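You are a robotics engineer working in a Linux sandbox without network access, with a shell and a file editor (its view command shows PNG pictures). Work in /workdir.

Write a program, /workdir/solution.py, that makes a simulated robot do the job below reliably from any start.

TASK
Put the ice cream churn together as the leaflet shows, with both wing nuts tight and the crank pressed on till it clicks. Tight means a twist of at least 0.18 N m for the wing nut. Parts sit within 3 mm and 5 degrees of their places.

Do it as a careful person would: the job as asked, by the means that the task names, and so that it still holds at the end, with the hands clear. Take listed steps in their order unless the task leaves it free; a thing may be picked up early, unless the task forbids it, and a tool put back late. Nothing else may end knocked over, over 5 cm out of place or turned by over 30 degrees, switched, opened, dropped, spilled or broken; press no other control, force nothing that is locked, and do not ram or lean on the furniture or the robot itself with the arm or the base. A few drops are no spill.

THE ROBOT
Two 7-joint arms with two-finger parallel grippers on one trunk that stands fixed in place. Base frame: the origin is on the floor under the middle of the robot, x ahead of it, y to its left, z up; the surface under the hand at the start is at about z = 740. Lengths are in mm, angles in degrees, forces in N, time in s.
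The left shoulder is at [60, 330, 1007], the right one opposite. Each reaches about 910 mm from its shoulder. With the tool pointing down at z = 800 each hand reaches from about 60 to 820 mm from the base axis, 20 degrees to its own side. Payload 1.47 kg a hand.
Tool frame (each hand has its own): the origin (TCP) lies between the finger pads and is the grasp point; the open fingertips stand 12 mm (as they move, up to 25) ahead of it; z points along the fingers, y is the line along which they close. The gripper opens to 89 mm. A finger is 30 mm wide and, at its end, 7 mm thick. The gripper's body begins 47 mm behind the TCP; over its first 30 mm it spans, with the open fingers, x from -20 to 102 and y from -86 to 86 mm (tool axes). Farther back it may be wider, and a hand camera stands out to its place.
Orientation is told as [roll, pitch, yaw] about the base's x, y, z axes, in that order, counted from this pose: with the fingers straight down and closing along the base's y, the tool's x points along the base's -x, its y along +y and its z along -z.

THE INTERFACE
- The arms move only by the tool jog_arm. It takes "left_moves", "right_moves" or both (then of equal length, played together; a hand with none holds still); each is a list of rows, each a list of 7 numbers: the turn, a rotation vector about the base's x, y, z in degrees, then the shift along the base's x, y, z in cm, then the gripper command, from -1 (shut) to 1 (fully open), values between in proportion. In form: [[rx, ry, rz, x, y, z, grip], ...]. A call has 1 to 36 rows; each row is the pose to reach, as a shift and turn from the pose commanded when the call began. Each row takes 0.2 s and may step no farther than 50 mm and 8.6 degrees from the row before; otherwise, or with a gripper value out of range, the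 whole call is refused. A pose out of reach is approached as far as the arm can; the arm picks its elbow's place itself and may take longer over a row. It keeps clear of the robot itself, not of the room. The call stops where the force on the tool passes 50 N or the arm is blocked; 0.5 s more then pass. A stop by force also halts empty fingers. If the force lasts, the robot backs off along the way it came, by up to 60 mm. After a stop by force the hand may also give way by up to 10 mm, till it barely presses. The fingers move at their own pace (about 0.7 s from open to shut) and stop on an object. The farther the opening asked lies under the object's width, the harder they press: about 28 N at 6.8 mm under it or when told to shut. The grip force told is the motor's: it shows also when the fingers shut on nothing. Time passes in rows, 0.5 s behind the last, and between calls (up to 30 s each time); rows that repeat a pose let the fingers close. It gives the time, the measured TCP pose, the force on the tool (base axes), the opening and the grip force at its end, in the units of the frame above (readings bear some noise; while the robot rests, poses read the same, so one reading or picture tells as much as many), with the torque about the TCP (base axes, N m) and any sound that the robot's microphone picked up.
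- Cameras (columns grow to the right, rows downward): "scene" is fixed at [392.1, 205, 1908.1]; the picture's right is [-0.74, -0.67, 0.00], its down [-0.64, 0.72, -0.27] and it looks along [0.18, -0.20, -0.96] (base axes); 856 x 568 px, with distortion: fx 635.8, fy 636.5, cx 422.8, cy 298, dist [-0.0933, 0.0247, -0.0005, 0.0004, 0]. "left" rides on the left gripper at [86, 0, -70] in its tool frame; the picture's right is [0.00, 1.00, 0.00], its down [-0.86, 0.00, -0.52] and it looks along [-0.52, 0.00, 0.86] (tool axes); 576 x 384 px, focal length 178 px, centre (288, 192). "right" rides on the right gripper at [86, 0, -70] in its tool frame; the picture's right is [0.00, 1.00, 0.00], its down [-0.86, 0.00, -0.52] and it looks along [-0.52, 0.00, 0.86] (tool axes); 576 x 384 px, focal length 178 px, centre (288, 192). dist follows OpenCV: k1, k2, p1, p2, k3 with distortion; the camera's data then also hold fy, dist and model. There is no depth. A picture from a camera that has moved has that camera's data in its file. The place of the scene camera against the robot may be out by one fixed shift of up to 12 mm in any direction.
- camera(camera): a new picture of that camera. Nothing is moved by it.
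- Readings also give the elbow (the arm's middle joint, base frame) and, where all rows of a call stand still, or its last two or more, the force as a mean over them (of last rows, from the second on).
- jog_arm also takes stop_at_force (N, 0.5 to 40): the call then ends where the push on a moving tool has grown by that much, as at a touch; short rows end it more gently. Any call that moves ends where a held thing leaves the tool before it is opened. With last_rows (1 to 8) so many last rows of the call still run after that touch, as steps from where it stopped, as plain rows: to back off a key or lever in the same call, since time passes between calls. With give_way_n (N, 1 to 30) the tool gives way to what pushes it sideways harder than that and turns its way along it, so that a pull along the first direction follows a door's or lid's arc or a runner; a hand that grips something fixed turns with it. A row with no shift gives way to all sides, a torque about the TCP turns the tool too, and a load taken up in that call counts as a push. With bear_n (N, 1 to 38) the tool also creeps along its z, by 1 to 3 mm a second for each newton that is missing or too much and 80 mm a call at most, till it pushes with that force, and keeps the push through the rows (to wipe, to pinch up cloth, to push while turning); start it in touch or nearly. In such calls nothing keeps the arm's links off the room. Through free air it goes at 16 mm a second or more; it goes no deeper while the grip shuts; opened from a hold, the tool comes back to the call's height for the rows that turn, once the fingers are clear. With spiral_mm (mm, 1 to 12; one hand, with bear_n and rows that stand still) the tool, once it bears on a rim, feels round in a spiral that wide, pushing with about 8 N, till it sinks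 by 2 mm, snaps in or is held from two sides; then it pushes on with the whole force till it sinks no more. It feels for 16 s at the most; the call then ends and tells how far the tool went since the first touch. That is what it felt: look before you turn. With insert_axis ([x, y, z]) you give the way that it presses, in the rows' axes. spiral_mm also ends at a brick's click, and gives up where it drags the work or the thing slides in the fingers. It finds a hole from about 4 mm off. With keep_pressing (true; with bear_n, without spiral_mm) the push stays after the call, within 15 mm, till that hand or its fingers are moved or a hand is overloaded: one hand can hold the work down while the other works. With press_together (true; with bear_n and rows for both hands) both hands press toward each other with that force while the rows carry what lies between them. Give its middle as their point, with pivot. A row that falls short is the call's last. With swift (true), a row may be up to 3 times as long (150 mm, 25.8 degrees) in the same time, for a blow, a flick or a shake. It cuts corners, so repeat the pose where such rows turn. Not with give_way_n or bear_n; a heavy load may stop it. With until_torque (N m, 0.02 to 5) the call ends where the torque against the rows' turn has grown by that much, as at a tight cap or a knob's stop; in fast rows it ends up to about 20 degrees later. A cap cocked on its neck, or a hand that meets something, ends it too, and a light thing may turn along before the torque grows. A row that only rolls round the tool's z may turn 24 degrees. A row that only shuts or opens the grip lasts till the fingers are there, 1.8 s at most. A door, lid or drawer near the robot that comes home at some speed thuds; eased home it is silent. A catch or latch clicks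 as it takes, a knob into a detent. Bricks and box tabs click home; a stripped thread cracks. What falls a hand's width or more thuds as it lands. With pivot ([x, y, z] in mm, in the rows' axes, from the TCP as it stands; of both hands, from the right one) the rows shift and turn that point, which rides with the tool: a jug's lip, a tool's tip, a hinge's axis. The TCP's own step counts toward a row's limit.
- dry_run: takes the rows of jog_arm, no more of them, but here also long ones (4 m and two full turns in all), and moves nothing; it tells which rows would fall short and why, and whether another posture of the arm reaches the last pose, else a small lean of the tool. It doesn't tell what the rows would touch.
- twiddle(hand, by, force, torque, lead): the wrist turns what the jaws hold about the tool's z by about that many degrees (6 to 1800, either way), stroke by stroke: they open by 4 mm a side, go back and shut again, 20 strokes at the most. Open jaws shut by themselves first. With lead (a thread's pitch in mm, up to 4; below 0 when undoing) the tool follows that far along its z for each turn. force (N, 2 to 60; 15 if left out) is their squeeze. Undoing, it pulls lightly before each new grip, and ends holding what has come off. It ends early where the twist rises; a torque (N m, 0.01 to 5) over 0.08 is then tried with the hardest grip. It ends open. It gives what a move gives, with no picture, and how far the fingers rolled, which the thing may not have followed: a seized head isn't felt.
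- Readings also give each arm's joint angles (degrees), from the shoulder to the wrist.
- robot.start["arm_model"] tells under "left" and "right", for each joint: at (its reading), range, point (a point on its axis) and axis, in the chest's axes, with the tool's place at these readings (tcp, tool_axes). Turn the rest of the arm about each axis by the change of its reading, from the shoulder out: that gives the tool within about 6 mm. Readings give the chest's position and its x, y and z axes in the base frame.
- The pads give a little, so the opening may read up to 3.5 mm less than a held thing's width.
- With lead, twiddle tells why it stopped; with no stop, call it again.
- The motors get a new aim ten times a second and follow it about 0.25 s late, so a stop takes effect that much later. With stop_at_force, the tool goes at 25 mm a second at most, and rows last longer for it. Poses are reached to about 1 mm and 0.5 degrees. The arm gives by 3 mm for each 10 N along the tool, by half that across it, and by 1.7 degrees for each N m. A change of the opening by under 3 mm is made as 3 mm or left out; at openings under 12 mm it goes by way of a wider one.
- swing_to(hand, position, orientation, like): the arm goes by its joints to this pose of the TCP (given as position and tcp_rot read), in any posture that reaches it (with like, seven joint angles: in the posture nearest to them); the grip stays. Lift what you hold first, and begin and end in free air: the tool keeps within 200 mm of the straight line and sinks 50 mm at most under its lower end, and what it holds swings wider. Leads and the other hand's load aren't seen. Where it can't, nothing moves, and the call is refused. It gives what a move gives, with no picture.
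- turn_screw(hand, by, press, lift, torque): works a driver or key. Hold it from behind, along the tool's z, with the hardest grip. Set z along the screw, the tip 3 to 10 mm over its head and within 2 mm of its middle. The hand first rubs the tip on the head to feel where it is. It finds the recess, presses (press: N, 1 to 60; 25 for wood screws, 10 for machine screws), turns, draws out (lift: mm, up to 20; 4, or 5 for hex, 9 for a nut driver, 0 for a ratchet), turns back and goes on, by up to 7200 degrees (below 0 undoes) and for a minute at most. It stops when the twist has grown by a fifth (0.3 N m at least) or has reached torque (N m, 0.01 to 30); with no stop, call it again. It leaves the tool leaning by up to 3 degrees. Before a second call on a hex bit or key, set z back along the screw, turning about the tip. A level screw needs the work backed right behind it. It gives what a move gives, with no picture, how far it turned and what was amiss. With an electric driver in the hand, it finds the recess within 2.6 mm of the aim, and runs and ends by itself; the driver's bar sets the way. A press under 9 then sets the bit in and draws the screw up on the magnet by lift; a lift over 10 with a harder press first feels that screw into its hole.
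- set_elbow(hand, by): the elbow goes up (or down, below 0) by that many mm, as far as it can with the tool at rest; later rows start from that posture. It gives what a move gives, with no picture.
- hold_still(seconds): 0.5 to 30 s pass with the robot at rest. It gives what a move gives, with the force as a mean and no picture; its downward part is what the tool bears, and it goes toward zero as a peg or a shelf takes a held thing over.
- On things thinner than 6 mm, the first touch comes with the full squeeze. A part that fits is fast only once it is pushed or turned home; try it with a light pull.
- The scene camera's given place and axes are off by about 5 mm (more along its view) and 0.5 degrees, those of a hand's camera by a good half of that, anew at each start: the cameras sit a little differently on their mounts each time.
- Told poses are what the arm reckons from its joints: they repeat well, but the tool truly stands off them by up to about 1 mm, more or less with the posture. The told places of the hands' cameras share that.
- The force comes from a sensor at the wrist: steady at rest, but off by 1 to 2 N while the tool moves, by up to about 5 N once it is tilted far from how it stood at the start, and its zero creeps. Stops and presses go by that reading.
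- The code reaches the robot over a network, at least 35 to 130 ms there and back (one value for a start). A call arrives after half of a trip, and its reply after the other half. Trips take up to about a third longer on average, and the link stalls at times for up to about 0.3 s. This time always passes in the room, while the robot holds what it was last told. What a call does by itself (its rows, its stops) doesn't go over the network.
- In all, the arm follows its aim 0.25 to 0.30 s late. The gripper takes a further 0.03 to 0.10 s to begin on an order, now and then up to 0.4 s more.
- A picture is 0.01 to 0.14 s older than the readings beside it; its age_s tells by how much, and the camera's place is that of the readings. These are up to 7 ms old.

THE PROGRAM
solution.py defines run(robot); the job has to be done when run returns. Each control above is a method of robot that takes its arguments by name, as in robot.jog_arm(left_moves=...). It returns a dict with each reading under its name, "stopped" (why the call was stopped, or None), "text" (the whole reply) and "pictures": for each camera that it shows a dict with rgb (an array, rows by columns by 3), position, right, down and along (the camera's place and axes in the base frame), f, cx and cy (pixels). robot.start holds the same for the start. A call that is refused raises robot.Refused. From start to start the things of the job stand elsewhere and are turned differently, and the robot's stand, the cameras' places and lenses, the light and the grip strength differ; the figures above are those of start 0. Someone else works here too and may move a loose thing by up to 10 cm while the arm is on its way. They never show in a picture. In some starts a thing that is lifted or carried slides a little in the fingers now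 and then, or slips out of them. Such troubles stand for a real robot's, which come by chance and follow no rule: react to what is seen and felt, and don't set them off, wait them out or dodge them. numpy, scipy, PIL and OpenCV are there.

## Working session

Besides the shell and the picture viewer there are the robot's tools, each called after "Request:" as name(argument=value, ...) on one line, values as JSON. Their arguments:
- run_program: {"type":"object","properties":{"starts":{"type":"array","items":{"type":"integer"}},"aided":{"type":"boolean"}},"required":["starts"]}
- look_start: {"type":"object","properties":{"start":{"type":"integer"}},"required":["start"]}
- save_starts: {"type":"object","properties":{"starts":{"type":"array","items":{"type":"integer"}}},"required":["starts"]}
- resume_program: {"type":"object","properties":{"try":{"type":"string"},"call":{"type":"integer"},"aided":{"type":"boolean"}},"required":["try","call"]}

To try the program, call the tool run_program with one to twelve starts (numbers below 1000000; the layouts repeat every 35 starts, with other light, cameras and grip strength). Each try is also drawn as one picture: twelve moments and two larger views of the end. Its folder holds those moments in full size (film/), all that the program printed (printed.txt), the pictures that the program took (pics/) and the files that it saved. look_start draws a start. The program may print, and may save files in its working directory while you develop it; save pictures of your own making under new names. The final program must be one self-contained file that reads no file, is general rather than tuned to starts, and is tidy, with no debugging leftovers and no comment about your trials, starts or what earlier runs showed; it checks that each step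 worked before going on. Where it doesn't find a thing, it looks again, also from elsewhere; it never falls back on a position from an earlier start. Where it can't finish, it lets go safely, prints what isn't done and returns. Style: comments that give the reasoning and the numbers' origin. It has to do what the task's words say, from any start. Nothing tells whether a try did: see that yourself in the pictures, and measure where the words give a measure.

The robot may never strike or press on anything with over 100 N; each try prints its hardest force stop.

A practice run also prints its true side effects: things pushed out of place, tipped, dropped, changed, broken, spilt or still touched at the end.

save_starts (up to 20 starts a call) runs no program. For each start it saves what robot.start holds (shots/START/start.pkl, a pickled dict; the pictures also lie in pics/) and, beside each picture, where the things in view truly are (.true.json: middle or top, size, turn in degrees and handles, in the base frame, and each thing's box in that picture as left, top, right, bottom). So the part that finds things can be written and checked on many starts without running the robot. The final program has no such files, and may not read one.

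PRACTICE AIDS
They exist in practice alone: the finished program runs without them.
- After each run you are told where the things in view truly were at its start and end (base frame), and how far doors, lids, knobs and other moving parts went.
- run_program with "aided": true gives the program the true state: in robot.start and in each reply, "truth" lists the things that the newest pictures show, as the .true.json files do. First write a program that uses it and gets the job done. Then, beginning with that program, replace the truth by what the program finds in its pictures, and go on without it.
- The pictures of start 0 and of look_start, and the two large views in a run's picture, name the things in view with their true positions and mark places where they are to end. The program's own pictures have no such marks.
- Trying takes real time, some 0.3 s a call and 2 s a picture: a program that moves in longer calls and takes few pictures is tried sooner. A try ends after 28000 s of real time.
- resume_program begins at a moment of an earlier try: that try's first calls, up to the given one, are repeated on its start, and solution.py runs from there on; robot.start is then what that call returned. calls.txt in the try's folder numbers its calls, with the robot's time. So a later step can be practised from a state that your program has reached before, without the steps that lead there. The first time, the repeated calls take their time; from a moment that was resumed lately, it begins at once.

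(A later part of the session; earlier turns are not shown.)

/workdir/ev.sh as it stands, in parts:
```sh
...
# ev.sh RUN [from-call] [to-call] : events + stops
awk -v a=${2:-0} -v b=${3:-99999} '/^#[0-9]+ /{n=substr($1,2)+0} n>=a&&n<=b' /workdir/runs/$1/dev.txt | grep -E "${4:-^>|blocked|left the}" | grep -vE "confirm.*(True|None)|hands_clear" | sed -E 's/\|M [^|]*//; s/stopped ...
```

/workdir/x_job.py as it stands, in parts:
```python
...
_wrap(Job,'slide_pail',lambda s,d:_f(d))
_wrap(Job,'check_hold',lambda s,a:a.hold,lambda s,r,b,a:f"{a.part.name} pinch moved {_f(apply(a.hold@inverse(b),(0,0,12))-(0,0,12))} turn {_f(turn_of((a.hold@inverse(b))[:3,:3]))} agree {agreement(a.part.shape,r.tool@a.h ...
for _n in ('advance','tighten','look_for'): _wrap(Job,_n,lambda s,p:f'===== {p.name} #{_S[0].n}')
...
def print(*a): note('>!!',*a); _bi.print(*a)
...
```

```bash
cd /workdir; cat src/30_vision.py
```

```text
# ---------------------------------------------------------------- pictures

# The hand camera as the robot's description gives it, in the tool frame (columns: right, down, along).
CAMERA_MOUNT = pose(spin(y=-31.13) @ spin(z=90), (86.4, 0, -70))


def ramp(value, zero, one):
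    return np.clip((value - zero) / (one - zero), 0, 1)


def sample(image, pixels, method=cv2.INTER_LINEAR):
    """Values of an image at fractional pixels (... x 2); zero outside of it."""
    flat = np.asarray(pixels, np.float32).reshape(-1, 2)
    rows = -(-len(flat) // 1024)
    grid = np.resize(flat, (rows, 1024, 2))              # OpenCV limits a map's width and height
    values = cv2.remap(image, grid, None, method).reshape(rows * 1024, -1)[:len(flat)]
    return values.reshape(pixels.shape[:-1] + image.shape[2:])


class View:
    """A picture from a hand's camera, with what is needed to lay shapes over it."""

    def __init__(self, picture, tcp, opening):
        # The camera's told axes are finer than the tool's told angles, so they give the tool's turn.
        axes = np.array([picture["right"], picture["down"], picture["along"]]).T
        self.tool = pose(Rotation.from_matrix(axes @ CAMERA_MOUNT[:3, :3].T).as_matrix(), tcp)
        self.rgb = picture["rgb"].astype(np.float32)
        self.focal = picture["f"]
        self.centre = np.array([picture["cx"], picture["cy"]]) - 0.5
        self.size = np.array(self.rgb.shape[1::-1])
        self.opening = opening
        self.hand = hand_shape(round(opening))
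        self.table_colour = None
        self.cache = {}
        self.set_mount(CAMERA_MOUNT)

    def set_mount(self, mount):
        self.mount, self.camera = mount, self.tool @ mount
        self.eye = self.camera[:3, 3]
        self.to_camera = inverse(self.camera)
        self.clear = self.uncovered([])

    def uncovered(self, covers):
        """Pixels that show neither the hand nor one of the covers, given as (shape, pose)."""
        clear = np.ones(self.rgb.shape[:2], np.uint8)
        for shape, T in [(self.hand, self.tool), *covers]:
            for solid in shape.solids:
                outline = self.project(apply(T, solid)).round().astype(np.int32)
                cv2.fillConvexPoly(clear, cv2.convexHull(outline), 0)
        return cv2.erode(clear, np.ones((5, 5), np.uint8), borderValue=0).astype(np.float32)

    def project(self, points):
        q = apply(self.to_camera, points)
        return q[..., :2] / np.maximum(q[..., 2:], 5) * self.focal + self.centre

    def pixel_size(self, points):
        return np.maximum(apply(self.to_camera, points)[..., 2], 5) / self.focal

    def sees(self, points):
        return sample(self.clear, self.project(points)) > 0.99

    def on_table(self):
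        """Where each pixel's ray meets the plane of the work top."""
        u, v = np.meshgrid(*(np.arange(n) for n in self.size))
        rays = np.dstack([(u - self.centre[0]), (v - self.centre[1]), np.full(u.shape, self.focal)])
        rays = rays @ self.camera[:3, :3].T
        return self.eye + rays * (TABLE - self.eye[2]) / np.minimum(rays[..., 2:], -1e-3)

    def logs(self):
        """Logarithms of the colours: their differences do not depend on how bright the light is."""
        return np.log(cv2.GaussianBlur(self.rgb, (0, 0), 0.7) + 12)

    def colour(self):
        """Per pixel: brightness, red over green, and green over blue."""
        r, g, b = self.logs.transpose(2, 0, 1)
        return np.dstack([g, r - g, g - b])

    def tensor(self):
        """Per pixel: the gradient as a vector of twice its angle, and its square."""
        gx, gy = (cv2.Sobel(self.logs, -1, *d, scale=1 / 8) for d in ((1, 0), (0, 1)))
        return np.dstack([(gx * gx - gy * gy).mean(2), (2 * gx * gy).mean(2), (gx * gx + gy * gy).mean(2)])

    def edge_field(self, blur):
        """Direction of the edges within about blur pixels; weak in clutter and on plain ground."""
        if blur not in self.cache:
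            t = self.tensor / (self.tensor[..., 2:] + 0.02 ** 2)       # 2 % a pixel is well over the grain
            t = cv2.GaussianBlur(t, (0, 0), blur)
            self.cache[blur] = t[..., :2] / (t[..., 2:] + 0.3 / blur)
        return self.cache[blur]

    def likeness(self, material):
        """How well each pixel's colour, taken against the work top's, suits a material (0 to 1)."""
        if material not in self.cache:
            light, red, yellow = (self.colour - self.table_colour).transpose(2, 0, 1)
            glare = 0.6 * ramp(self.rgb[..., 1], 240, 250) * ramp(light, 0.15, 0.3)
            value = {"blue": lambda: ramp(-red, 0.1, 0.25) * ramp(-yellow, 0.15, 0.3),
                     "red": lambda: ramp(red - yellow, 0.25, 0.5),
                     "brass": lambda: np.maximum(ramp(yellow, 0.12, 0.4) * ramp(red - yellow, 0.25, 0.0), glare),
                     "wood": lambda: ramp(red, 0.08, 0.2) * ramp(yellow, -0.2, 0.0),
                     "hollow": lambda: ramp(light, -0.25, -0.7),
                     "steel": lambda: ramp(np.abs(red + 0.03), 0.3, 0.15) * ramp(yellow, 0.35, 0.2)}
            self.cache[material] = value[material]().astype(np.float32)
        return self.cache[material]

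    def find_edges(self, pixels, normals, reach):
        """For each pixel: how far along its normal the likeliest edge lies, and its strength."""
        steps = np.arange(-reach - 1, reach + 1.01, 0.25)
        along = np.c_[-normals[:, 1], normals[:, 0]]
        line = pixels[:, None] + steps[:, None] * normals[:, None]
        profile = sum(sample(self.rgb, line + side * along[:, None], cv2.INTER_CUBIC)
                      for side in (-0.7, 0, 0.7)) / 3
        slope = length(profile[:, 4:] - profile[:, :-4])
        before, here, after, steps = slope[:, :-2], slope[:, 1:-1], slope[:, 2:], steps[3:-3]
        field = sample(self.edge_field(0.6), line[:, 3:-3])
        agrees = (field[..., 0] * (normals[:, :1] ** 2 - normals[:, 1:] ** 2)
                  + field[..., 1] * 2 * normals[:, :1] * normals[:, 1:]) / (length(field) + 1e-3)
        peaks = here * (here > before) * (here >= after) * (agrees > 0.6)       # within 27 degrees
        # A faint edge near by is preferred to a strong one far off.
        k = (np.sqrt(peaks) * np.exp(-0.5 * (steps / (0.6 * reach)) ** 2)).argmax(1)
        a, b, c = (v[np.arange(len(k)), k] for v in (before, here, after))
        offset = steps[k] + 0.25 * np.clip(0.5 * (a - c) / np.minimum(a - 2 * b + c, -1e-6), -1, 1)
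        return offset, peaks[np.arange(len(k)), k]


def outline_in(view, shape, T, covers=()):
    """Points and tangents of the edges of a shape that the view shows, in the shape's frame."""
    k = shape.visible_edges(apply(inverse(T), view.eye))
    points = apply(T, shape.edge[k])
    pixels = view.project(points)
    shown = ((pixels > 4) & (pixels < view.size - 5)).all(1)
    for cover, place in [(view.hand, view.tool), *covers]:
        local = inverse(place)
        # Grown a little, so that the cover's own outline is not taken for the shape's.
        margin = 1.0 if cover is view.hand else 0.3
        shown[shown] = ~cover.hides(apply(local, points[shown]), apply(local, view.eye), margin)
    return shape.edge[k[shown]], shape.tangent[k[shown]]


def normals_in(view, points, tangents):
    pixels = view.project(points)
    along = unit(view.project(points + 0.1 * tangents) - pixels)
    return pixels, np.c_[-along[:, 1], along[:, 0]]


def adjust(sightings, spread, reaches):
    """The numbers that lay projected edges on the pictures' edges, by robust least squares.

    sightings(x) lists (view, carry, points, tangents), where carry(x) takes the points to the base
    frame. spread is what each number is expected to be off by; reaches are in pixels.
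    """
    spread = np.array(spread, float)
    x = np.zeros(len(spread))
    for reach in reaches:
        matches = []
        for view, carry, points, tangents in sightings(x):
            if len(points) > 3:
                T = carry(x)
                pixels, normals = normals_in(view, apply(T, points), tangents @ T[:3, :3].T)
                offset, strength = view.find_edges(pixels, normals, reach)
                matches.append((view, carry, points, normals, (pixels * normals).sum(1) + offset, strength))
        if not matches:
            break

        def misses(y):
            return np.concatenate([(view.project(apply(carry(y), points)) * normals).sum(1) - target
                                   for view, carry, points, normals, target, _ in matches])

        trust = ramp(np.concatenate([m[-1] for m in matches]), 3, 25)       # grey levels a pixel
        start, first = x, misses(x)
        slopes = np.array([(misses(x + 0.01 * d) - first) / 0.01 for d in np.eye(len(x))]).T
        for _ in range(4):
            miss = first + slopes @ (x - start)
            # Neighbouring samples share their errors, hence a whole pixel as each one's spread.
            weight = trust / (1 + (miss / (0.3 * reach)) ** 2) ** 2
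            normal = (slopes.T * weight) @ slopes + np.diag(1 / spread ** 2)
            x = x - np.linalg.solve(normal, slopes.T @ (weight * miss) + x / spread ** 2)
    return x


def nudge(shift, turn, pivot):
    """A small motion: a rotation vector about a pivot, then a shift."""
    R = spin(*turn)
    return pose(R, pivot - R @ pivot + shift)


def fit(shape, T, views, spread, axes=np.eye(3), reaches=(5, 4, 3, 2, 1.5), covers=(), about=None):
    """Refine a shape's pose. spread: mm along and degrees about the given axes."""
    pivot = apply(T, shape.middle) if about is None else about

    def moved(x):
        return nudge(axes @ x[:3], axes @ x[3:], pivot) @ T

    return moved(adjust(lambda x: [(v, moved, *outline_in(v, shape, moved(x), covers)) for v in views],
                        spread, reaches))


@functools.lru_cache(None)
def pad_outline(opening):
    """Points and tangents of the finger pads' outline; farther back the links join it."""
    pads = Shape([("hand", s) for s in finger_solids(opening)[::5]], spacing=0.7)
    eye = CAMERA_MOUNT[:3, 3]
    k = pads.visible_edges(eye)
    a, b = (((eye - pads.edge[k]) * n[k]).sum(1) > 0 for n in (pads.normal_a, pads.normal_b))
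    k = k[(a != b) & (pads.edge[k, 2] > tip_ahead(opening) - 22)]
    return pads.edge[k], pads.tangent[k]


def calibrate(groups, things, reaches):
    """Correct the mounts of the cameras that took each group of views, and the things' poses.

    A camera sits some mm and tenths of a degree off its told place. Its own fingers show the
    shift; things on the table, seen from several places, show the turn.
    """
    count = len(groups)

    def error(x, k):
        return nudge(x[6 * k:6 * k + 3], x[6 * k + 3:6 * k + 6], CAMERA_MOUNT[:3, 3])

    def place(x, j):
        dx, dy, turn = x[6 * count + 3 * j:][:3]
        return nudge((dx, dy, 0), (0, 0, turn), things[j].middle) @ things[j].pose

    def carry(view, k, j, x):
        return view.tool @ inverse(error(x, k)) @ (np.eye(4) if j is None else inverse(view.tool) @ place(x, j))

    sightings = []
    for k, views in enumerate(groups):
        for view in views:
            sightings.append((view, functools.partial(carry, view, k, None), *pad_outline(view.opening)))
            for j, thing in enumerate(things):
                covers = [(other.shape, other.pose) for other in things if other is not thing]
                points, tangents = outline_in(view, thing.shape, thing.pose, covers)
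                sightings.append((view, functools.partial(carry, view, k, j), points[::2], tangents[::2]))
    turn = 0.5 if things else 0.25
    x = adjust(lambda x: sightings, [4, 4, 4, turn, turn, turn] * count + [5, 5, 5] * len(things), reaches)
    for thing, T in [(thing, place(x, j)) for j, thing in enumerate(things)]:
        thing.pose = T
    for k, views in enumerate(groups):
        for view in views:
            view.set_mount(error(x, k) @ view.mount)
```

```bash
cd /workdir; for s in 63 87 88; do echo "== $s"; grep -B32 -E '>!! .*no free way' runs/026_start$s/dev.txt | grep -E '^> plan|dry|>!!|22 ' | sed -E 's/\|[FM] [^|]*//g; s/stopped in row//' | cut -c1-250; done | head -70
```

```text
== 63
> plan left wing nut L11 l M c3.2 az-121 t-0 r0>az-13 t90 px0 d6.3 w34 
#313 560 l 22 |p 554.4 211.3 928.9|a -29.6 78.1 -0.2|o 33.9|J 22 -2 -17 150 148 50 -164|  
#315 dry 4 left hand would fall short: row 1.. (row 1: joint 7 at its end (1 is at the shoulder); short by 25.0 mm and 4.0 degrees; another posture of the arm reaches the last pose)
#316 dry 4 left hand would fall short: row 1.. (row 1: joint 7 at its end (1 is at the shoulder); short by 25.0 mm and 4.0 degrees; another posture of the arm reaches the last pose)
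#317 dry 4 left hand would fall short: row 1.. (row 1: joint 7 at its end (1 is at the shoulder); short by 25.0 mm and 4.0 degrees; another posture of the arm reaches the last pose)
#318 dry 4 left hand would fall short: row 1.. (row 1: joint 7 at its end (1 is at the shoulder); short by 25.0 mm and 4.0 degrees; another posture of the arm reaches the last pose)
#320 568 l 22 |p 487.0 184.6 820.1|a -105.2 14.2 0.4|o 33.9|J 20 10 -6 131 24 41 -110|  
#322 pic 49 left 
>!! left wing nut: there is no free way
== 87
#302 542 l 22 |p 530.8 119.9 919.4|a -52.9 73.2 -0.4|o 33.9|J -70 71 82 154 -2 -28 -77|  
#318 dry 19 left hand would fall short: row 12.. (row 12: joint 6 at its end (1 is at the shoulder); short by 20.0 mm and 2.0 degrees; another posture of the arm reaches the last pose)
#319 dry 31 left hand would fall short: row 22.. (row 22: joint 6 at its end (1 is at the shoulder); short by 5.0 mm and 2.0 degrees; another posture of the arm reaches the last pose)
#320 dry 27 left hand would fall short: row 14.. (row 14: joint 6 at its end (1 is at the shoulder); short by 17.0 mm and 7.0 degrees; another posture of the arm reaches the last pose)
#321 dry 25 left hand would fall short: row 18.. (row 18: joint 6 at its end (1 is at the shoulder); short by 23.0 mm and 2.0 degrees; another posture of the arm reaches the last pose)
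>!! left wing nut: there is no free way
#329 dry 16 left hand would fall short: row 6.. (row 6: joint 6 at its end (1 is at the shoulder); short by 9.0 mm and 6.0 degrees; another posture of the arm reaches the last pose)
#330 dry 27 left hand would fall short: row 5.. (row 5: joint 6 at its end (1 is at the shoulder); short by 3.0 mm and 3.0 degrees; another posture of the arm reaches the last pose)
#331 dry 32 left hand would fall short: row 22.. (row 22: joint 6 at its end (1 is at the shoulder); short by 8.0 mm and 6.0 degrees; another posture of the arm reaches the last pose)
#332 dry 33 left hand would fall short: row 22.. (row 22: joint 6 at its end (1 is at the shoulder); short by 8.0 mm and 3.0 degrees; another posture of the arm reaches the last pose)
>!! left wing nut: there is no free way
== 88
> plan right wing nut L11 r M c3.6 az122 t-0 r0>az15 t90 px0 d6.3 w34 
#167 dry 29 right hand would fall short: row 27.. (row 27: joint 2.. at its end (1 is at the shoulder); short by 20.0 mm and 4.0 degrees; another posture of the arm reaches the last pose)
#168 dry 36 right hand would fall short: row 27.. (row 27: the arm would meet the robot's body; short by 5.0 mm and 2.0 degrees; another posture of the arm reaches the last pose)
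#169 dry 33 right hand would fall short: row 29.. (row 29: joint 5 at its end (1 is at the shoulder); short by 26.0 mm and 2.0 degrees; another posture of the arm reaches the last pose)
#170 dry 36 right hand would fall short: row 34.. (row 34: joint 2.. at its end (1 is at the shoulder); short by 17.0 mm and 4.0 degrees; another posture of the arm reaches the last pose)
>!! right wing nut: there is no free way
#203 312 r 2 |p 643.2 -109.4 954.7|a 46.5 87.2 0.2|o 33.5|J -132 -22 140 129 140 68 -148|  
#213 322 r 2 |p 643.0 -108.9 913.2|a 47.3 84.1 -0.1|o 33.5|J -132 -28 140 128 141 70 -148|  
#222 dry 20 right hand would fall short: row 7.. (row 7: joint 6.. at its end (1 is at the shoulder); short by 12.0 mm and 3.0 degrees; another posture of the arm reaches the last pose)
#223 dry 29 right hand would fall short: row 6.. (row 6: joint 6.. at its end (1 is at the shoulder); short by 14.0 mm and 4.0 degrees; another posture of the arm reaches the last pose)
#224 dry 26 right hand would fall short: row 8.. (row 8: joint 6.. at its end (1 is at the shoulder); short by 20.0 mm and 4.0 degrees; another posture of the arm reaches the last pose)
#225 dry 30 right hand would fall short: row 7.. (row 7: joint 6.. at its end (1 is at the shoulder); short by 18.0 mm and 5.0 degrees; another posture of the arm reaches the last pose)
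>!! right wing nut: there is no free way
#233 dry 18 right hand would fall short: row 5.. (row 5: joint 6.. at its end (1 is at the shoulder); short by 11.0 mm and 8.0 degrees; another posture of the arm reaches the last pose)
#234 dry 30 right hand would fall short: row 13.. (row 13: joint 7 at its end (1 is at the shoulder); short by 3.0 mm and 2.0 degrees; another posture of the arm reaches the last pose)
#235 dry 33 right hand would fall short: row 16.. (row 16: joint 6.. at its end (1 is at the shoulder); short by 2.0 mm and 8.0 degrees; another posture of the arm reaches the last pose)
#236 dry 36 right hand would fall short: row 9.. (row 9: the arm is stretched; short by 12.0 mm and 1.0 degrees; another posture of the arm reaches the last pose)
>!! right wing nut: there is no free way
```

```bash
cd /workdir; cat runs/02[456]_*/dev.txt | grep '^> check_hold' | sed -E 's/(right|left) wing //' | awk '{for(i=1;i<=NF;i++) if($i=="agree"){a=$(i+1)}; n[$3]++; b=int(a*10); h[$3" "b]++} END{for(k in h) print k, h[k]}' | sort | awk '{s[$1]=s[$1]" "$2":"$3} END{for(k in s) print k, s[k]}'; grep -H '^> check_hold' runs/02[456]_*/dev.txt | grep -E 'agree 0\.[0-3]' | sed -E 's/runs.//; s/.dev.txt:> check_hold//; s/pinch moved//' | cut -c1-140 | head -40
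```

```text
can  0:1 5:1 6:2 7:9 8:26 9:26
nut  3:1 4:7 5:17 6:59 7:40 8:1
lid  6:7 7:24 8:29 9:2
dasher  4:9 5:26 6:36 7:5 8:1
crank  1:1 2:1 5:13 6:35 7:33 8:5
bridge  7:20 8:30 9:2
024_start15 left wing nut  0.6 -0.8 0.4 turn 0.4 -2.4 -0.3 agree 0.38 err 2.5 1.0 -1.6 t3 y109 
025_start6 can  -0.0 0.0 0.0 turn 0.0 -0.0 0.0 agree 0.05 err 29.0 14.9 13.7 t0 y-81 
026_start63 crank  -0.0 -0.0 -0.0 turn -0.0 0.0 -0.0 agree 0.20 err -5.5 -1.1 -0.2 t1 y-78 
026_start63 crank  -0.0 -0.0 -0.0 turn -0.0 0.0 -0.0 agree 0.19 err -5.3 -0.8 -0.1 t1 y-78 
```

```bash
cd /workdir; show(){ awk -v a=$2 -v b=$3 '/^#[0-9]+ /{n=substr($1,2)+0} n>=a&&n<=b' runs/$1/dev.txt | grep -vE '^> (confirm|find |hover|check)| pic ' | sed -E 's/\|[FM] [^|]*//g; s/stopped in row//; s/hand would fall short//; s/\(1 is at the shoulder\)//; s/another posture.*//' | cut -c1-150; }; show 026_start87 286 350; echo; show 026_start88 155 262
```

```text
#286 513 r 6 |p 388.0 -83.3 940.2|a 25.7 20.2 0.1|o 22.8|J -20 -39 57 147 45 43 -20|  
#289 520 r 14 |p 299.9 -480.4 1050.3|a 0.1 0.0 -0.1|o 22.8|J -44 -40 9 137 5 82 -38|  
> plan left wing nut L11 l M c2.9 az-131 t-0 r0>az-29 t90 px0 d6.4 w34 
#292 522 l 1 |p 299.1 480.3 1049.8|a -0.1 0.2 -0.1|o 49.5|J -43 -40 8 137 5 82 -38|  
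#294 527 l 21 |p 483.2 -127.0 793.5|a -130.4 -0.0 -0.1|o 50.1|J 18 49 40 86 -35 58 -64|  
#296 528 l 2 |p 482.1 -127.8 793.8|a -130.9 0.1 -0.1|o 50.1|J 18 49 40 86 -35 58 -64|  
#297 532 l 18 {'stop_at_force': 4}|p 482.5 -127.5 762.2|a -130.9 -0.0 -0.1|o 49.5|J 18 52 39 86 -38 55 -63|  18 (left hand): FORCE;  
#298 533 l 2 |p 482.3 -127.4 764.9|a -130.9 0.1 -0.1|o 50.1|J 18 52 40 86 -37 56 -63|  
#299 535 l 1 |p 482.3 -127.4 764.9|a -130.9 0.1 -0.1|o 33.9|J 18 52 40 86 -37 56 -63|  
#300 536 l 3 |p 482.2 -127.1 804.3|a -130.9 0.1 -0.1|o 33.9|J 17 48 41 86 -35 59 -64|  
#302 542 l 22 |p 530.8 119.9 919.4|a -52.9 73.2 -0.4|o 33.9|J -70 71 82 154 -2 -28 -77|  
#303 544 l 10 |p 638.7 102.8 954.7|a -28.9 90.3 -0.1|o 33.9|J -44 90 79 133 -12 -61 -81|  
#305 546 l 2 |p 638.3 102.7 954.4|a -29.0 87.7 -0.1|o 33.9|J -43 87 80 133 -7 -61 -81|  
#306 547 l 3 |p 638.3 102.5 918.3|a -29.0 87.7 -0.2|o 33.9|J -43 92 76 132 -13 -61 -81|  
#308 549 l 2 |p 638.1 103.4 918.0|a -29.3 87.4 -0.3|o 33.9|J -44 92 76 132 -13 -60 -81|  
#309 550 l 2 |p 638.0 102.9 913.8|a -29.2 87.4 -0.3|o 33.9|J -43 93 76 132 -14 -60 -81|  
#310 551 l 5 {'stop_at_force': 2.5}|p 638.4 102.8 908.2|a -29.3 87.5 -0.3|o 33.9|J -43 93 75 131 -15 -60 -81|  5 (left hand): FORCE;  
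#311 553 l 6 {'stop_at_force': 4}|p 638.4 102.8 908.3|a -29.2 87.4 -0.3|o 33.9|J -43 93 75 131 -14 -60 -81|  5 (left hand): FORCE;  
#312 554 l 1 |p 638.4 102.8 908.3|a -29.2 87.4 -0.3|o 51.6|J -43 93 75 131 -14 -60 -81|  
#313 555 l 3 |p 610.9 118.5 940.9|a -29.2 87.4 -0.3|o 51.6|J -48 88 78 140 -10 -63 -80|  
> find_off_table left wing nut True n6 (653.7 94.0 891.4) yaw60 lean1.3 0.68 err -1.5 0.1 0.6 t0 y60 
> misfit left wing nut 0.26 local (0.0 -0.1 0.1) yaw150 lean1.3 err -1.5 0.1 0.6 t0 y60 
#316 560 l 16 |p 299.9 480.1 1050.2|a 0.1 -0.1 0.0|o 51.6|J -106 52 123 118 138 -95 -154|  
> tighten ===== left wing nut #316
#317 561 l 1 |p 300.0 480.2 1050.1|a 0.1 -0.1 0.1|o 43.5|J -106 52 123 118 138 -95 -154|  
#318 dry 19 left : row 12.. (row 12: joint 6 at its end ; short by 20.0 mm and 2.0 degrees; 
#319 dry 31 left : row 22.. (row 22: joint 6 at its end ; short by 5.0 mm and 2.0 degrees; 
#320 dry 27 left : row 14.. (row 14: joint 6 at its end ; short by 17.0 mm and 7.0 degrees; 
#321 dry 25 left : row 18.. (row 18: joint 6 at its end ; short by 23.0 mm and 2.0 degrees; 
>!! left wing nut: there is no free way
> hands_clear 
> advance ===== left wing nut #321
> look_for ===== left wing nut #321
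#323 567 l 14 |p 618.6 194.4 1000.0|a -21.7 19.8 0.2|o 43.5|J -19 55 81 65 117 -79 -157|  
#326 569 l 6 |p 558.9 45.6 1000.0|a -21.7 19.9 0.3|o 43.5|J -0 53 77 65 115 -80 -139|  
> find_off_table left wing nut True n6 (654.6 93.8 889.9) yaw61 lean1.0 0.73 0.68 err -0.5 -0.0 -0.9 t0 y60 
> misfit left wing nut 0.51 local (0.3 -0.1 -1.4) yaw0 lean1.0 err -0.5 -0.0 -0.9 t0 y60 
> tighten ===== left wing nut #327
#328 570 l 1 |p 559.0 45.7 1000.0|a -21.6 19.9 0.2|o 43.5|J -0 53 77 65 115 -80 -139|  
#329 dry 16 left : row 6.. (row 6: joint 6 at its end ; short by 9.0 mm and 6.0 degrees; 
#330 dry 27 left : row 5.. (row 5: joint 6 at its end ; short by 3.0 mm and 3.0 degrees; 
#331 dry 32 left : row 22.. (row 22: joint 6 at its end ; short by 8.0 mm and 6.0 degrees; 
#332 dry 33 left : row 22.. (row 22: joint 6 at its end ; short by 8.0 mm and 3.0 degrees; 
>!! left wing nut: there is no free way
> hands_clear 
#333 574 l 1 |p 559.0 45.7 1000.0|a -21.6 19.9 0.2|o 61.5|J -0 53 77 65 115 -80 -139|  
#334 575 l 3 |p 551.8 48.7 1044.6|a -21.6 19.9 0.2|o 61.5|J 3 52 78 57 116 -86 -143|  
#336 579 l 16 |p 299.4 480.6 1049.6|a -0.2 0.1 -0.2|o 61.5|J -106 52 123 118 138 -95 -155|  
#337 586 l swing_to0 {'position': [300.0, 480.0, 1050.0], 'orientation': [0, 0, 180], 'like': [-32, -39, 0, 137, 0, 82, -32]}|p 300.4 479.9 1050.2|a -
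> advance ===== left wing nut #337
> look_for ===== left wing nut #337
#339 591 l 14 |p 618.4 194.4 999.6|a -21.5 19.8 0.0|o 61.5|J -13 6 27 112 0 43 -9|  
#342 594 l 6 |p 560.0 45.7 999.6|a -21.6 19.8 0.0|o 61.5|J -1 7 33 111 -10 44 15|  
> find_off_table left wing nut True n6 (654.5 94.4 890.8) yaw61 lean1.2 0.72 0.66 err -0.6 0.6 -0.1 t0 y60 
> misfit left wing nut 0.23 local (-0.1 -0.2 -0.6) yaw-0 lean1.2 err -0.6 0.6 -0.1 t0 y60 
> tighten ===== left wing nut #343
#344 596 l 1 |p 560.0 45.7 999.6|a -21.6 19.8 0.0|o 43.5|J -1 7 33 111 -10 44 15|  
#346 600 l 15 |p 654.3 94.2 952.2|a 60.9 -0.2 0.2|o 43.5|J 9 37 19 69 -11 76 88|  
#348 602 l 2 |p 654.0 96.7 947.1|a 61.0 -0.2 0.2|o 43.5|J 9 37 19 71 -11 75 88|  
#349 603 l 5 {'stop_at_force': 5}|p 654.2 96.2 926.3|a 61.0 -0.2 0.2|o 43.5|J 9 37 18 73 -12 72 88|  
#350 605 l 1 |p 654.2 96.1 926.8|a 60.9 -0.2 0.2|o 3.9|J 9 37 18 73 -11 72 88|  

> plan right wing nut L11 r M c3.6 az122 t-0 r0>az15 t90 px0 d6.3 w34 
#158 250 r 1 |p 539.2 -229.9 937.9|a 2.6 19.5 0.2|o 49.5|J -72 -36 79 132 49 45 -24|  
#160 255 r 19 |p 610.6 -302.6 792.0|a 121.6 -0.5 0.4|o 49.5|J -136 -39 134 107 36 50 -142|  
#162 256 r 2 |p 610.6 -302.7 791.8|a 119.3 -0.5 0.3|o 49.5|J -136 -39 134 107 36 50 -140|  
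#163 260 r 18 {'stop_at_force': 4}|p 610.8 -302.5 763.3|a 119.3 -0.4 0.3|o 49.5|J -138 -42 136 107 39 47 -141|  17 (right hand): FORCE;  
#164 261 r 2 |p 610.5 -302.5 765.5|a 119.3 -0.5 0.3|o 49.5|J -138 -42 136 107 39 47 -141|  
#165 263 r 1 |p 610.6 -302.5 765.6|a 118.9 -0.5 0.3|o 34.0|J -138 -42 136 107 39 48 -141|  
#166 264 r 3 |p 610.6 -302.6 806.0|a 118.9 -0.5 0.3|o 34.0|J -135 -38 132 107 35 52 -139|  
#167 dry 29 right : row 27.. (row 27: joint 2.. at its end ; short by 20.0 mm and 4.0 degrees; 
#168 dry 36 right : row 27.. (row 27: the arm would meet the robot's body; short by 5.0 mm and 2.0 degrees; 
#169 dry 33 right : row 29.. (row 29: joint 5 at its end ; short by 26.0 mm and 2.0 degrees; 
#170 dry 36 right : row 34.. (row 34: joint 2.. at its end ; short by 17.0 mm and 4.0 degrees; 
#172 268 r 2 |p 609.7 -303.3 795.7|a 118.9 -0.5 0.3|o 34.0|J -135 -39 132 107 36 50 -140|  
#174 270 r 2 |p 609.0 -302.6 780.1|a 118.4 -3.4 -0.1|o 34.0|J -133 -41 132 109 37 46 -139|  
#175 272 r 11 {'stop_at_force': 3}|p 609.8 -302.3 765.8|a 118.4 -3.4 -0.0|o 34.0|J -134 -42 134 109 39 45 -139|  10 (right hand): FORCE;  
#176 273 r 1 |p 609.0 -301.8 765.7|a 118.4 -3.4 -0.0|o 51.5|J -134 -42 134 109 39 44 -139|  
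#177 274 r 3 |p 608.9 -300.7 811.1|a 118.4 -3.4 -0.0|o 51.5|J -131 -38 129 109 35 49 -137|  
>!! right wing nut: there is no free way
> hands_clear 
#178 275 r 1 |p 608.9 -300.7 811.1|a 118.4 -3.4 -0.0|o 69.5|J -131 -38 129 109 35 49 -137|  
#179 277 r 3 |p 607.6 -299.8 855.7|a 118.4 -3.4 -0.1|o 69.5|J -128 -34 124 108 30 54 -135|  
#181 281 r 17 |p 299.2 -479.9 1049.9|a -0.2 0.3 0.0|o 69.5|J -86 -52 35 135 27 91 -63|  
> advance ===== right wing nut #181
#183 284 r 10 |p 545.0 -389.3 939.8|a 2.6 19.9 -0.1|o 69.5|J -94 -40 77 131 60 54 -52|  
#186 286 r 6 |p 538.4 -228.9 940.0|a 2.5 19.9 -0.2|o 69.5|J -76 -51 78 130 63 56 -32|  
> plan right wing nut L11 r M c6.6 az119 t-0 r0>az47 t90 px0 d6.4 w34 
#190 290 r 1 |p 538.4 -229.3 940.0|a 2.6 19.9 -0.1|o 49.5|J -76 -51 78 130 63 56 -33|  
#192 295 r 19 |p 608.1 -304.2 793.7|a 119.4 0.3 0.0|o 49.5|J -129 -45 123 106 46 55 -146|  
#194 296 r 2 |p 607.9 -304.2 793.8|a 119.8 0.3 -0.1|o 49.5|J -129 -45 124 106 46 55 -147|  
#195 300 r 18 {'stop_at_force': 4}|p 608.0 -303.8 763.2|a 119.8 0.3 0.0|o 49.5|J -131 -48 126 106 49 53 -148|  18 (right hand): FORCE;  
#196 301 r 2 |p 608.1 -303.9 765.2|a 119.8 0.3 0.0|o 49.5|J -131 -48 126 106 49 53 -148|  
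#197 302 r 1 |p 608.1 -303.9 765.2|a 119.8 0.3 0.0|o 33.5|J -131 -48 126 106 49 53 -148|  
#198 304 r 3 |p 607.9 -304.2 805.8|a 119.8 0.3 0.0|o 33.5|J -128 -44 122 106 46 56 -146|  
#200 309 r 22 |p 643.6 -170.5 958.1|a 39.8 80.9 0.4|o 33.5|J -132 -16 136 131 136 58 -146|  
#201 310 r 4 |p 642.7 -108.8 954.5|a 47.0 90.0 0.3|o 33.5|J -134 -24 141 129 142 73 -148|  
#203 312 r 2 |p 643.2 -109.4 954.7|a 46.5 87.2 0.2|o 33.5|J -132 -22 140 129 140 68 -148|  
#204 313 r 3 |p 642.6 -109.5 916.7|a 46.5 87.2 0.2|o 33.5|J -134 -28 142 129 143 74 -149|  
#206 314 r 2 |p 642.8 -109.3 917.3|a 46.5 86.6 0.5|o 33.5|J -134 -28 142 129 143 73 -149|  
#207 315 r 2 |p 642.7 -109.6 911.6|a 46.6 86.6 0.5|o 33.5|J -134 -29 142 128 143 74 -149|  
#208 317 r 5 {'stop_at_force': 2.5}|p 642.6 -110.1 907.6|a 46.5 86.5 0.5|o 33.5|J -134 -29 142 128 144 74 -149|  4 (right hand): FORCE;  
#209 319 r 6 {'stop_at_force': 4}|p 642.3 -109.7 912.9|a 46.5 86.6 0.5|o 33.5|J -134 -28 141 129 143 74 -149|  
#210 320 r 2 |p 642.4 -110.0 917.5|a 46.6 86.6 0.5|o 33.5|J -133 -28 141 129 143 73 -148|  
#212 321 r 2 |p 643.1 -109.3 918.0|a 47.3 84.1 -0.1|o 33.5|J -132 -27 140 128 140 70 -147|  
#213 322 r 2 |p 643.0 -108.9 913.2|a 47.3 84.1 -0.1|o 33.5|J -132 -28 140 128 141 70 -148|  
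#214 324 r 5 {'stop_at_force': 2.5}|p 643.0 -109.5 909.0|a 47.3 84.2 -0.0|o 32.8|J -132 -29 140 128 141 71 -148|  5 (right hand): FORCE;  
#215 325 r 6 {'stop_at_force': 4}|p 642.9 -109.5 909.1|a 47.4 84.0 0.0|o 32.8|J -132 -29 140 128 141 71 -147|  4 (right hand): FORCE;  
#216 326 r 1 |p 643.0 -109.5 909.3|a 47.3 84.1 0.0|o 50.5|J -132 -29 140 128 141 71 -147|  
#217 327 r 3 |p 622.7 -131.1 942.7|a 47.3 84.1 0.0|o 50.5|J -130 -20 135 133 136 69 -147|  
> find_off_table right wing nut True n6 (653.9 -96.9 891.2) yaw-65 lean0.2 0.62 err -1.0 0.1 0.3 t0 y116 
> misfit right wing nut 0.31 local (-0.6 -0.7 -0.3) yaw26 lean0.2 err -1.0 0.1 0.3 t0 y116 
#220 332 r 18 |p 300.4 -479.6 1049.8|a -0.2 0.5 0.0|o 50.5|J -107 52 123 118 139 -94 -154|  
> tighten ===== right wing nut #220
#221 333 r 1 |p 300.2 -479.7 1049.8|a -0.2 0.5 -0.1|o 43.5|J -107 52 123 118 139 -94 -154|  
#222 dry 20 right : row 7.. (row 7: joint 6.. at its end ; short by 12.0 mm and 3.0 degrees; 
#223 dry 29 right : row 6.. (row 6: joint 6.. at its end ; short by 14.0 mm and 4.0 degrees; 
#224 dry 26 right : row 8.. (row 8: joint 6.. at its end ; short by 20.0 mm and 4.0 degrees; 
#225 dry 30 right : row 7.. (row 7: joint 6.. at its end ; short by 18.0 mm and 5.0 degrees; 
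>!! right wing nut: there is no free way
> hands_clear 
> advance ===== right wing nut #225
> look_for ===== right wing nut #225
#227 339 r 14 |p 619.2 -197.6 999.9|a 21.3 20.2 -0.2|o 43.5|J -20 55 81 66 117 -78 -156|  
#230 341 r 6 |p 560.2 -48.6 1000.2|a 21.3 20.3 -0.2|o 43.5|J -1 53 77 66 116 -79 -138|  
> find_off_table right wing nut True n6 (654.8 -96.8 890.5) yaw-65 lean1.5 0.69 0.67 err -0.4 -0.0 -0.3 t0 y116 
> misfit right wing nut 0.31 local (0.0 0.3 -0.7) yaw0 lean1.6 err -0.4 -0.0 -0.3 t0 y116 
> tighten ===== right wing nut #231
#232 343 r 1 |p 560.7 -48.7 1000.3|a 21.3 20.3 -0.1|o 43.5|J -1 53 77 66 116 -80 -138|  
#233 dry 18 right : row 5.. (row 5: joint 6.. at its end ; short by 11.0 mm and 8.0 degrees; 
#234 dry 30 right : row 13.. (row 13: joint 7 at its end ; short by 3.0 mm and 2.0 degrees; 
#235 dry 33 right : row 16.. (row 16: joint 6.. at its end ; short by 2.0 mm and 8.0 degrees; 
#236 dry 36 right : row 9.. (row 9: the arm is stretched; short by 12.0 mm and 1.0 degrees; 
>!! right wing nut: there is no free way
> hands_clear 
#237 345 r 1 |p 560.7 -48.7 1000.3|a 21.3 20.3 -0.1|o 61.5|J -1 53 77 66 116 -80 -138|  
#238 347 r 3 |p 553.2 -51.0 1044.8|a 21.3 20.3 -0.1|o 61.5|J 2 51 78 58 116 -85 -142|  
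#240 351 r 16 |p 299.8 -480.1 1050.1|a -0.2 0.2 -0.2|o 61.5|J -106 52 123 118 138 -95 -154|  
#241 357 r swing_to0 {'position': [300.0, -480.0, 1050.0], 'orientation': [0, 0, 180], 'like': [-32, -39, 0, 137, 0, 82, -32]}|p 300.5 -480.1 1050.1|a
> advance ===== right wing nut #241
> look_for ===== right wing nut #241
#243 361 r 14 |p 618.0 -196.3 999.7|a 21.4 20.1 0.1|o 61.5|J -14 6 27 112 0 43 -9|  
#246 363 r 6 |p 560.0 -48.0 999.6|a 21.4 20.1 0.0|o 61.5|J -2 6 33 112 -10 43 15|  
> find_off_table right wing nut True n6 (654.8 -97.1 890.2) yaw-64 lean1.2 0.70 0.60 err -0.4 -0.1 -0.6 t0 y116 
> misfit right wing nut 0.47 local (0.2 0.3 -1.4) yaw1 lean1.2 err -0.4 -0.1 -0.6 t0 y116 
> tighten ===== right wing nut #247
#248 365 r 1 |p 560.0 -47.9 999.7|a 21.4 20.1 0.0|o 43.5|J -2 6 33 112 -10 43 15|  
#250 369 r 18 |p 653.7 -97.2 952.5|a 116.1 0.1 0.0|o 43.5|J -4 41 40 70 -26 78 -82|  
#252 371 r 2 |p 654.4 -97.8 947.8|a 116.5 0.1 0.0|o 43.5|J -4 41 40 70 -26 78 -82|  
#253 372 r 5 {'stop_at_force': 5}|p 654.6 -97.5 927.6|a 116.5 0.1 0.1|o 43.5|J -4 42 40 72 -26 75 -82|  
#254 374 r 1 |p 654.4 -97.3 927.6|a 116.6 0.1 0.1|o 4.0|J -4 42 40 72 -26 75 -82|  
#255 379 r 25 {'until_torque': 0.1}|p 654.5 -98.0 927.2|a -68.6 0.3 0.2|o 4.0|J 16 36 8 74 -5 70 93|  
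#256 380 r 1 |p 654.5 -98.0 927.2|a -68.6 0.3 0.2|o 44.0|J 16 36 8 74 -5 70 93|  
#257 385 r 22 |p 654.7 -97.1 926.6|a 103.8 0.2 0.1|o 44.0|J -3 41 37 73 -24 74 -70|  
#258 386 r 2 |p 654.0 -97.7 927.2|a 111.5 0.1 0.0|o 44.0|J -5 42 40 73 -26 74 -76|  
#259 388 r 1 |p 654.1 -97.7 927.3|a 111.5 0.2 0.0|o 4.0|J -5 42 40 73 -26 74 -76|  
#260 393 r 24 {'until_torque': 0.1}|p 654.2 -98.0 926.8|a -68.5 0.3 0.1|o 4.0|J 15 36 9 74 -6 71 93|  
#261 394 r 1 |p 654.2 -98.0 926.8|a -68.5 0.3 0.1|o 44.0|J 15 36 9 74 -6 71 93|  
#262 399 r 22 |p 654.9 -97.2 926.5|a 103.6 0.3 -0.1|o 44.0|J -4 41 39 73 -25 74 -69|  
```

```bash
cd /workdir; grep -n -i 'swing\|refus' runs/026_start8[78]/calls.txt | cut -c1-300 | head -20; grep -ci 'swing' runs/02[456]_*/calls.txt | tr '\n' ' ' | sed 's/runs.//g; s/.calls.txt//g'; echo; grep -h -i 'refus' runs/02[456]_*/calls.txt | cut -c1-250 | head
```

```text
runs/026_start87/calls.txt:337:337 586.5 s swing_to
runs/026_start87/calls.txt:452:452 851.8 s swing_to
runs/026_start87/calls.txt:511:511 941.8 s swing_to
runs/026_start88/calls.txt:241:241 357.4 s swing_to
runs/026_start88/calls.txt:374:374 638.2 s swing_to
runs/026_start88/calls.txt:524:524 927.6 s swing_to
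runs/026_start88/calls.txt:541:541 952.6 s swing_to
024_start1:4 024_start15:8 024_start20:3 024_start24:2 024_start41:1 024_start5:2 024_start7:6 024_start9:18 025_start10:5 025_start11:8 025_start12:9 025_start13:4 025_start14:3 025_start16:3 025_start3:1 025_start6:1 025_start8:4 025_start9:9 026_start56:2 026_start57:5 026_start58:2 026_start60:4 026_start63:2 026_start64:1 026_start65:3 026_start66:1 026_start67:7 026_start68:2 026_start87:3 026_start88:4 
```

```bash
cd /workdir; cat > solution.py <<'E'
import numpy as np
def run(robot):
    print(robot.start['left_joint angles'], robot.start['right_joint angles'], robot.start['right_position'])
    for k,(pos,like) in enumerate([([300,480,1050],[-32,-39,0,137,0,82,-32])]*3+[([330,480,1080],[-32,-39,0,137,0,82,-32]),([400,480,1100],[-32,-39,0,137,0,82,-32]),([400,380,1100],[-20,-20,0,120,0,70,-20])]):
        try:
            r=robot.swing_to(hand='left',position=pos,orientation=[0,0,180],like=like); print(k,'ok',r['left_joint angles'],r['text'][:300]); break
        except robot.Refused as e: print(k,'refused',e)
E
```

```text
(no output)
```

Request:
resume_program(try="026_start87", call=316)

```text
start 87: the program ran to its end; ended at 566 s after 2 calls; force stops 0; side effects: none; picture: runs/027_start87/film.png
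truly, at the start (base frame, mm): cream can middle [760.0, 210.0, 792.0], turned 133.0 degrees; dasher middle [715.0, 321.0, 809.0], turned 164.0 degrees; can lid middle [492.0, 163.0, 752.0], turned -149.0 degrees; gear bridge middle [631.0, -273.0, 761.0], turned -120.0 degrees; wing nut middle [383.0, -251.0, 747.0], turned -139.0 degrees; wing nut middle [487.0, -124.0, 747.0], turned -40.0 degrees; crank middle [802.0, -168.0, 752.0], turned 75.0 degrees
truly, at the end (base frame, mm): cream can middle [656.0, -3.0, 804.0], turned 131.0 degrees; dasher middle [656.0, -2.0, 825.0], turned -179.0 degrees; can lid middle [656.0, -2.0, 861.0], turned -164.0 degrees; gear bridge middle [656.0, -3.0, 898.0], turned -89.0 degrees; wing nut middle [657.0, -100.0, 896.0], turned 115.0 degrees; wing nut middle [655.0, 94.0, 902.0], turned 60.0 degrees; crank middle [802.0, -168.0, 752.0], turned 75.0 degrees
[-106.2, 51.7, 122.7, 118.0, 138.5, -94.8, -154.3] [-44.0, -39.5, 8.6, 136.9, 5.4, 82.2, -38.2] [300.1, -479.9, 1049.9]
0 refused it found no way there; nothing moved
1 ok [-32.3, -38.7, 0.1, 136.8, 0.2, 82.0, -32.3] t: 566.1
left_position: [300.2, 480.3, 1050.2]
left_tcp_rot: [0.1, -0.1, 179.9]
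left_wrist_force: [0.7, -0.3, -0.6]
left_moment: [0.02, 0.12, 0.01]
left_opening: 51.6
left_gripper_force: 0.1
left_joint angles: [-32.3, -38.7, 0.1, 136.8, 0.2, 82.0, -32.3]
left_elbow: [-59.9, 253.9, 1267.8]
right_posi
```

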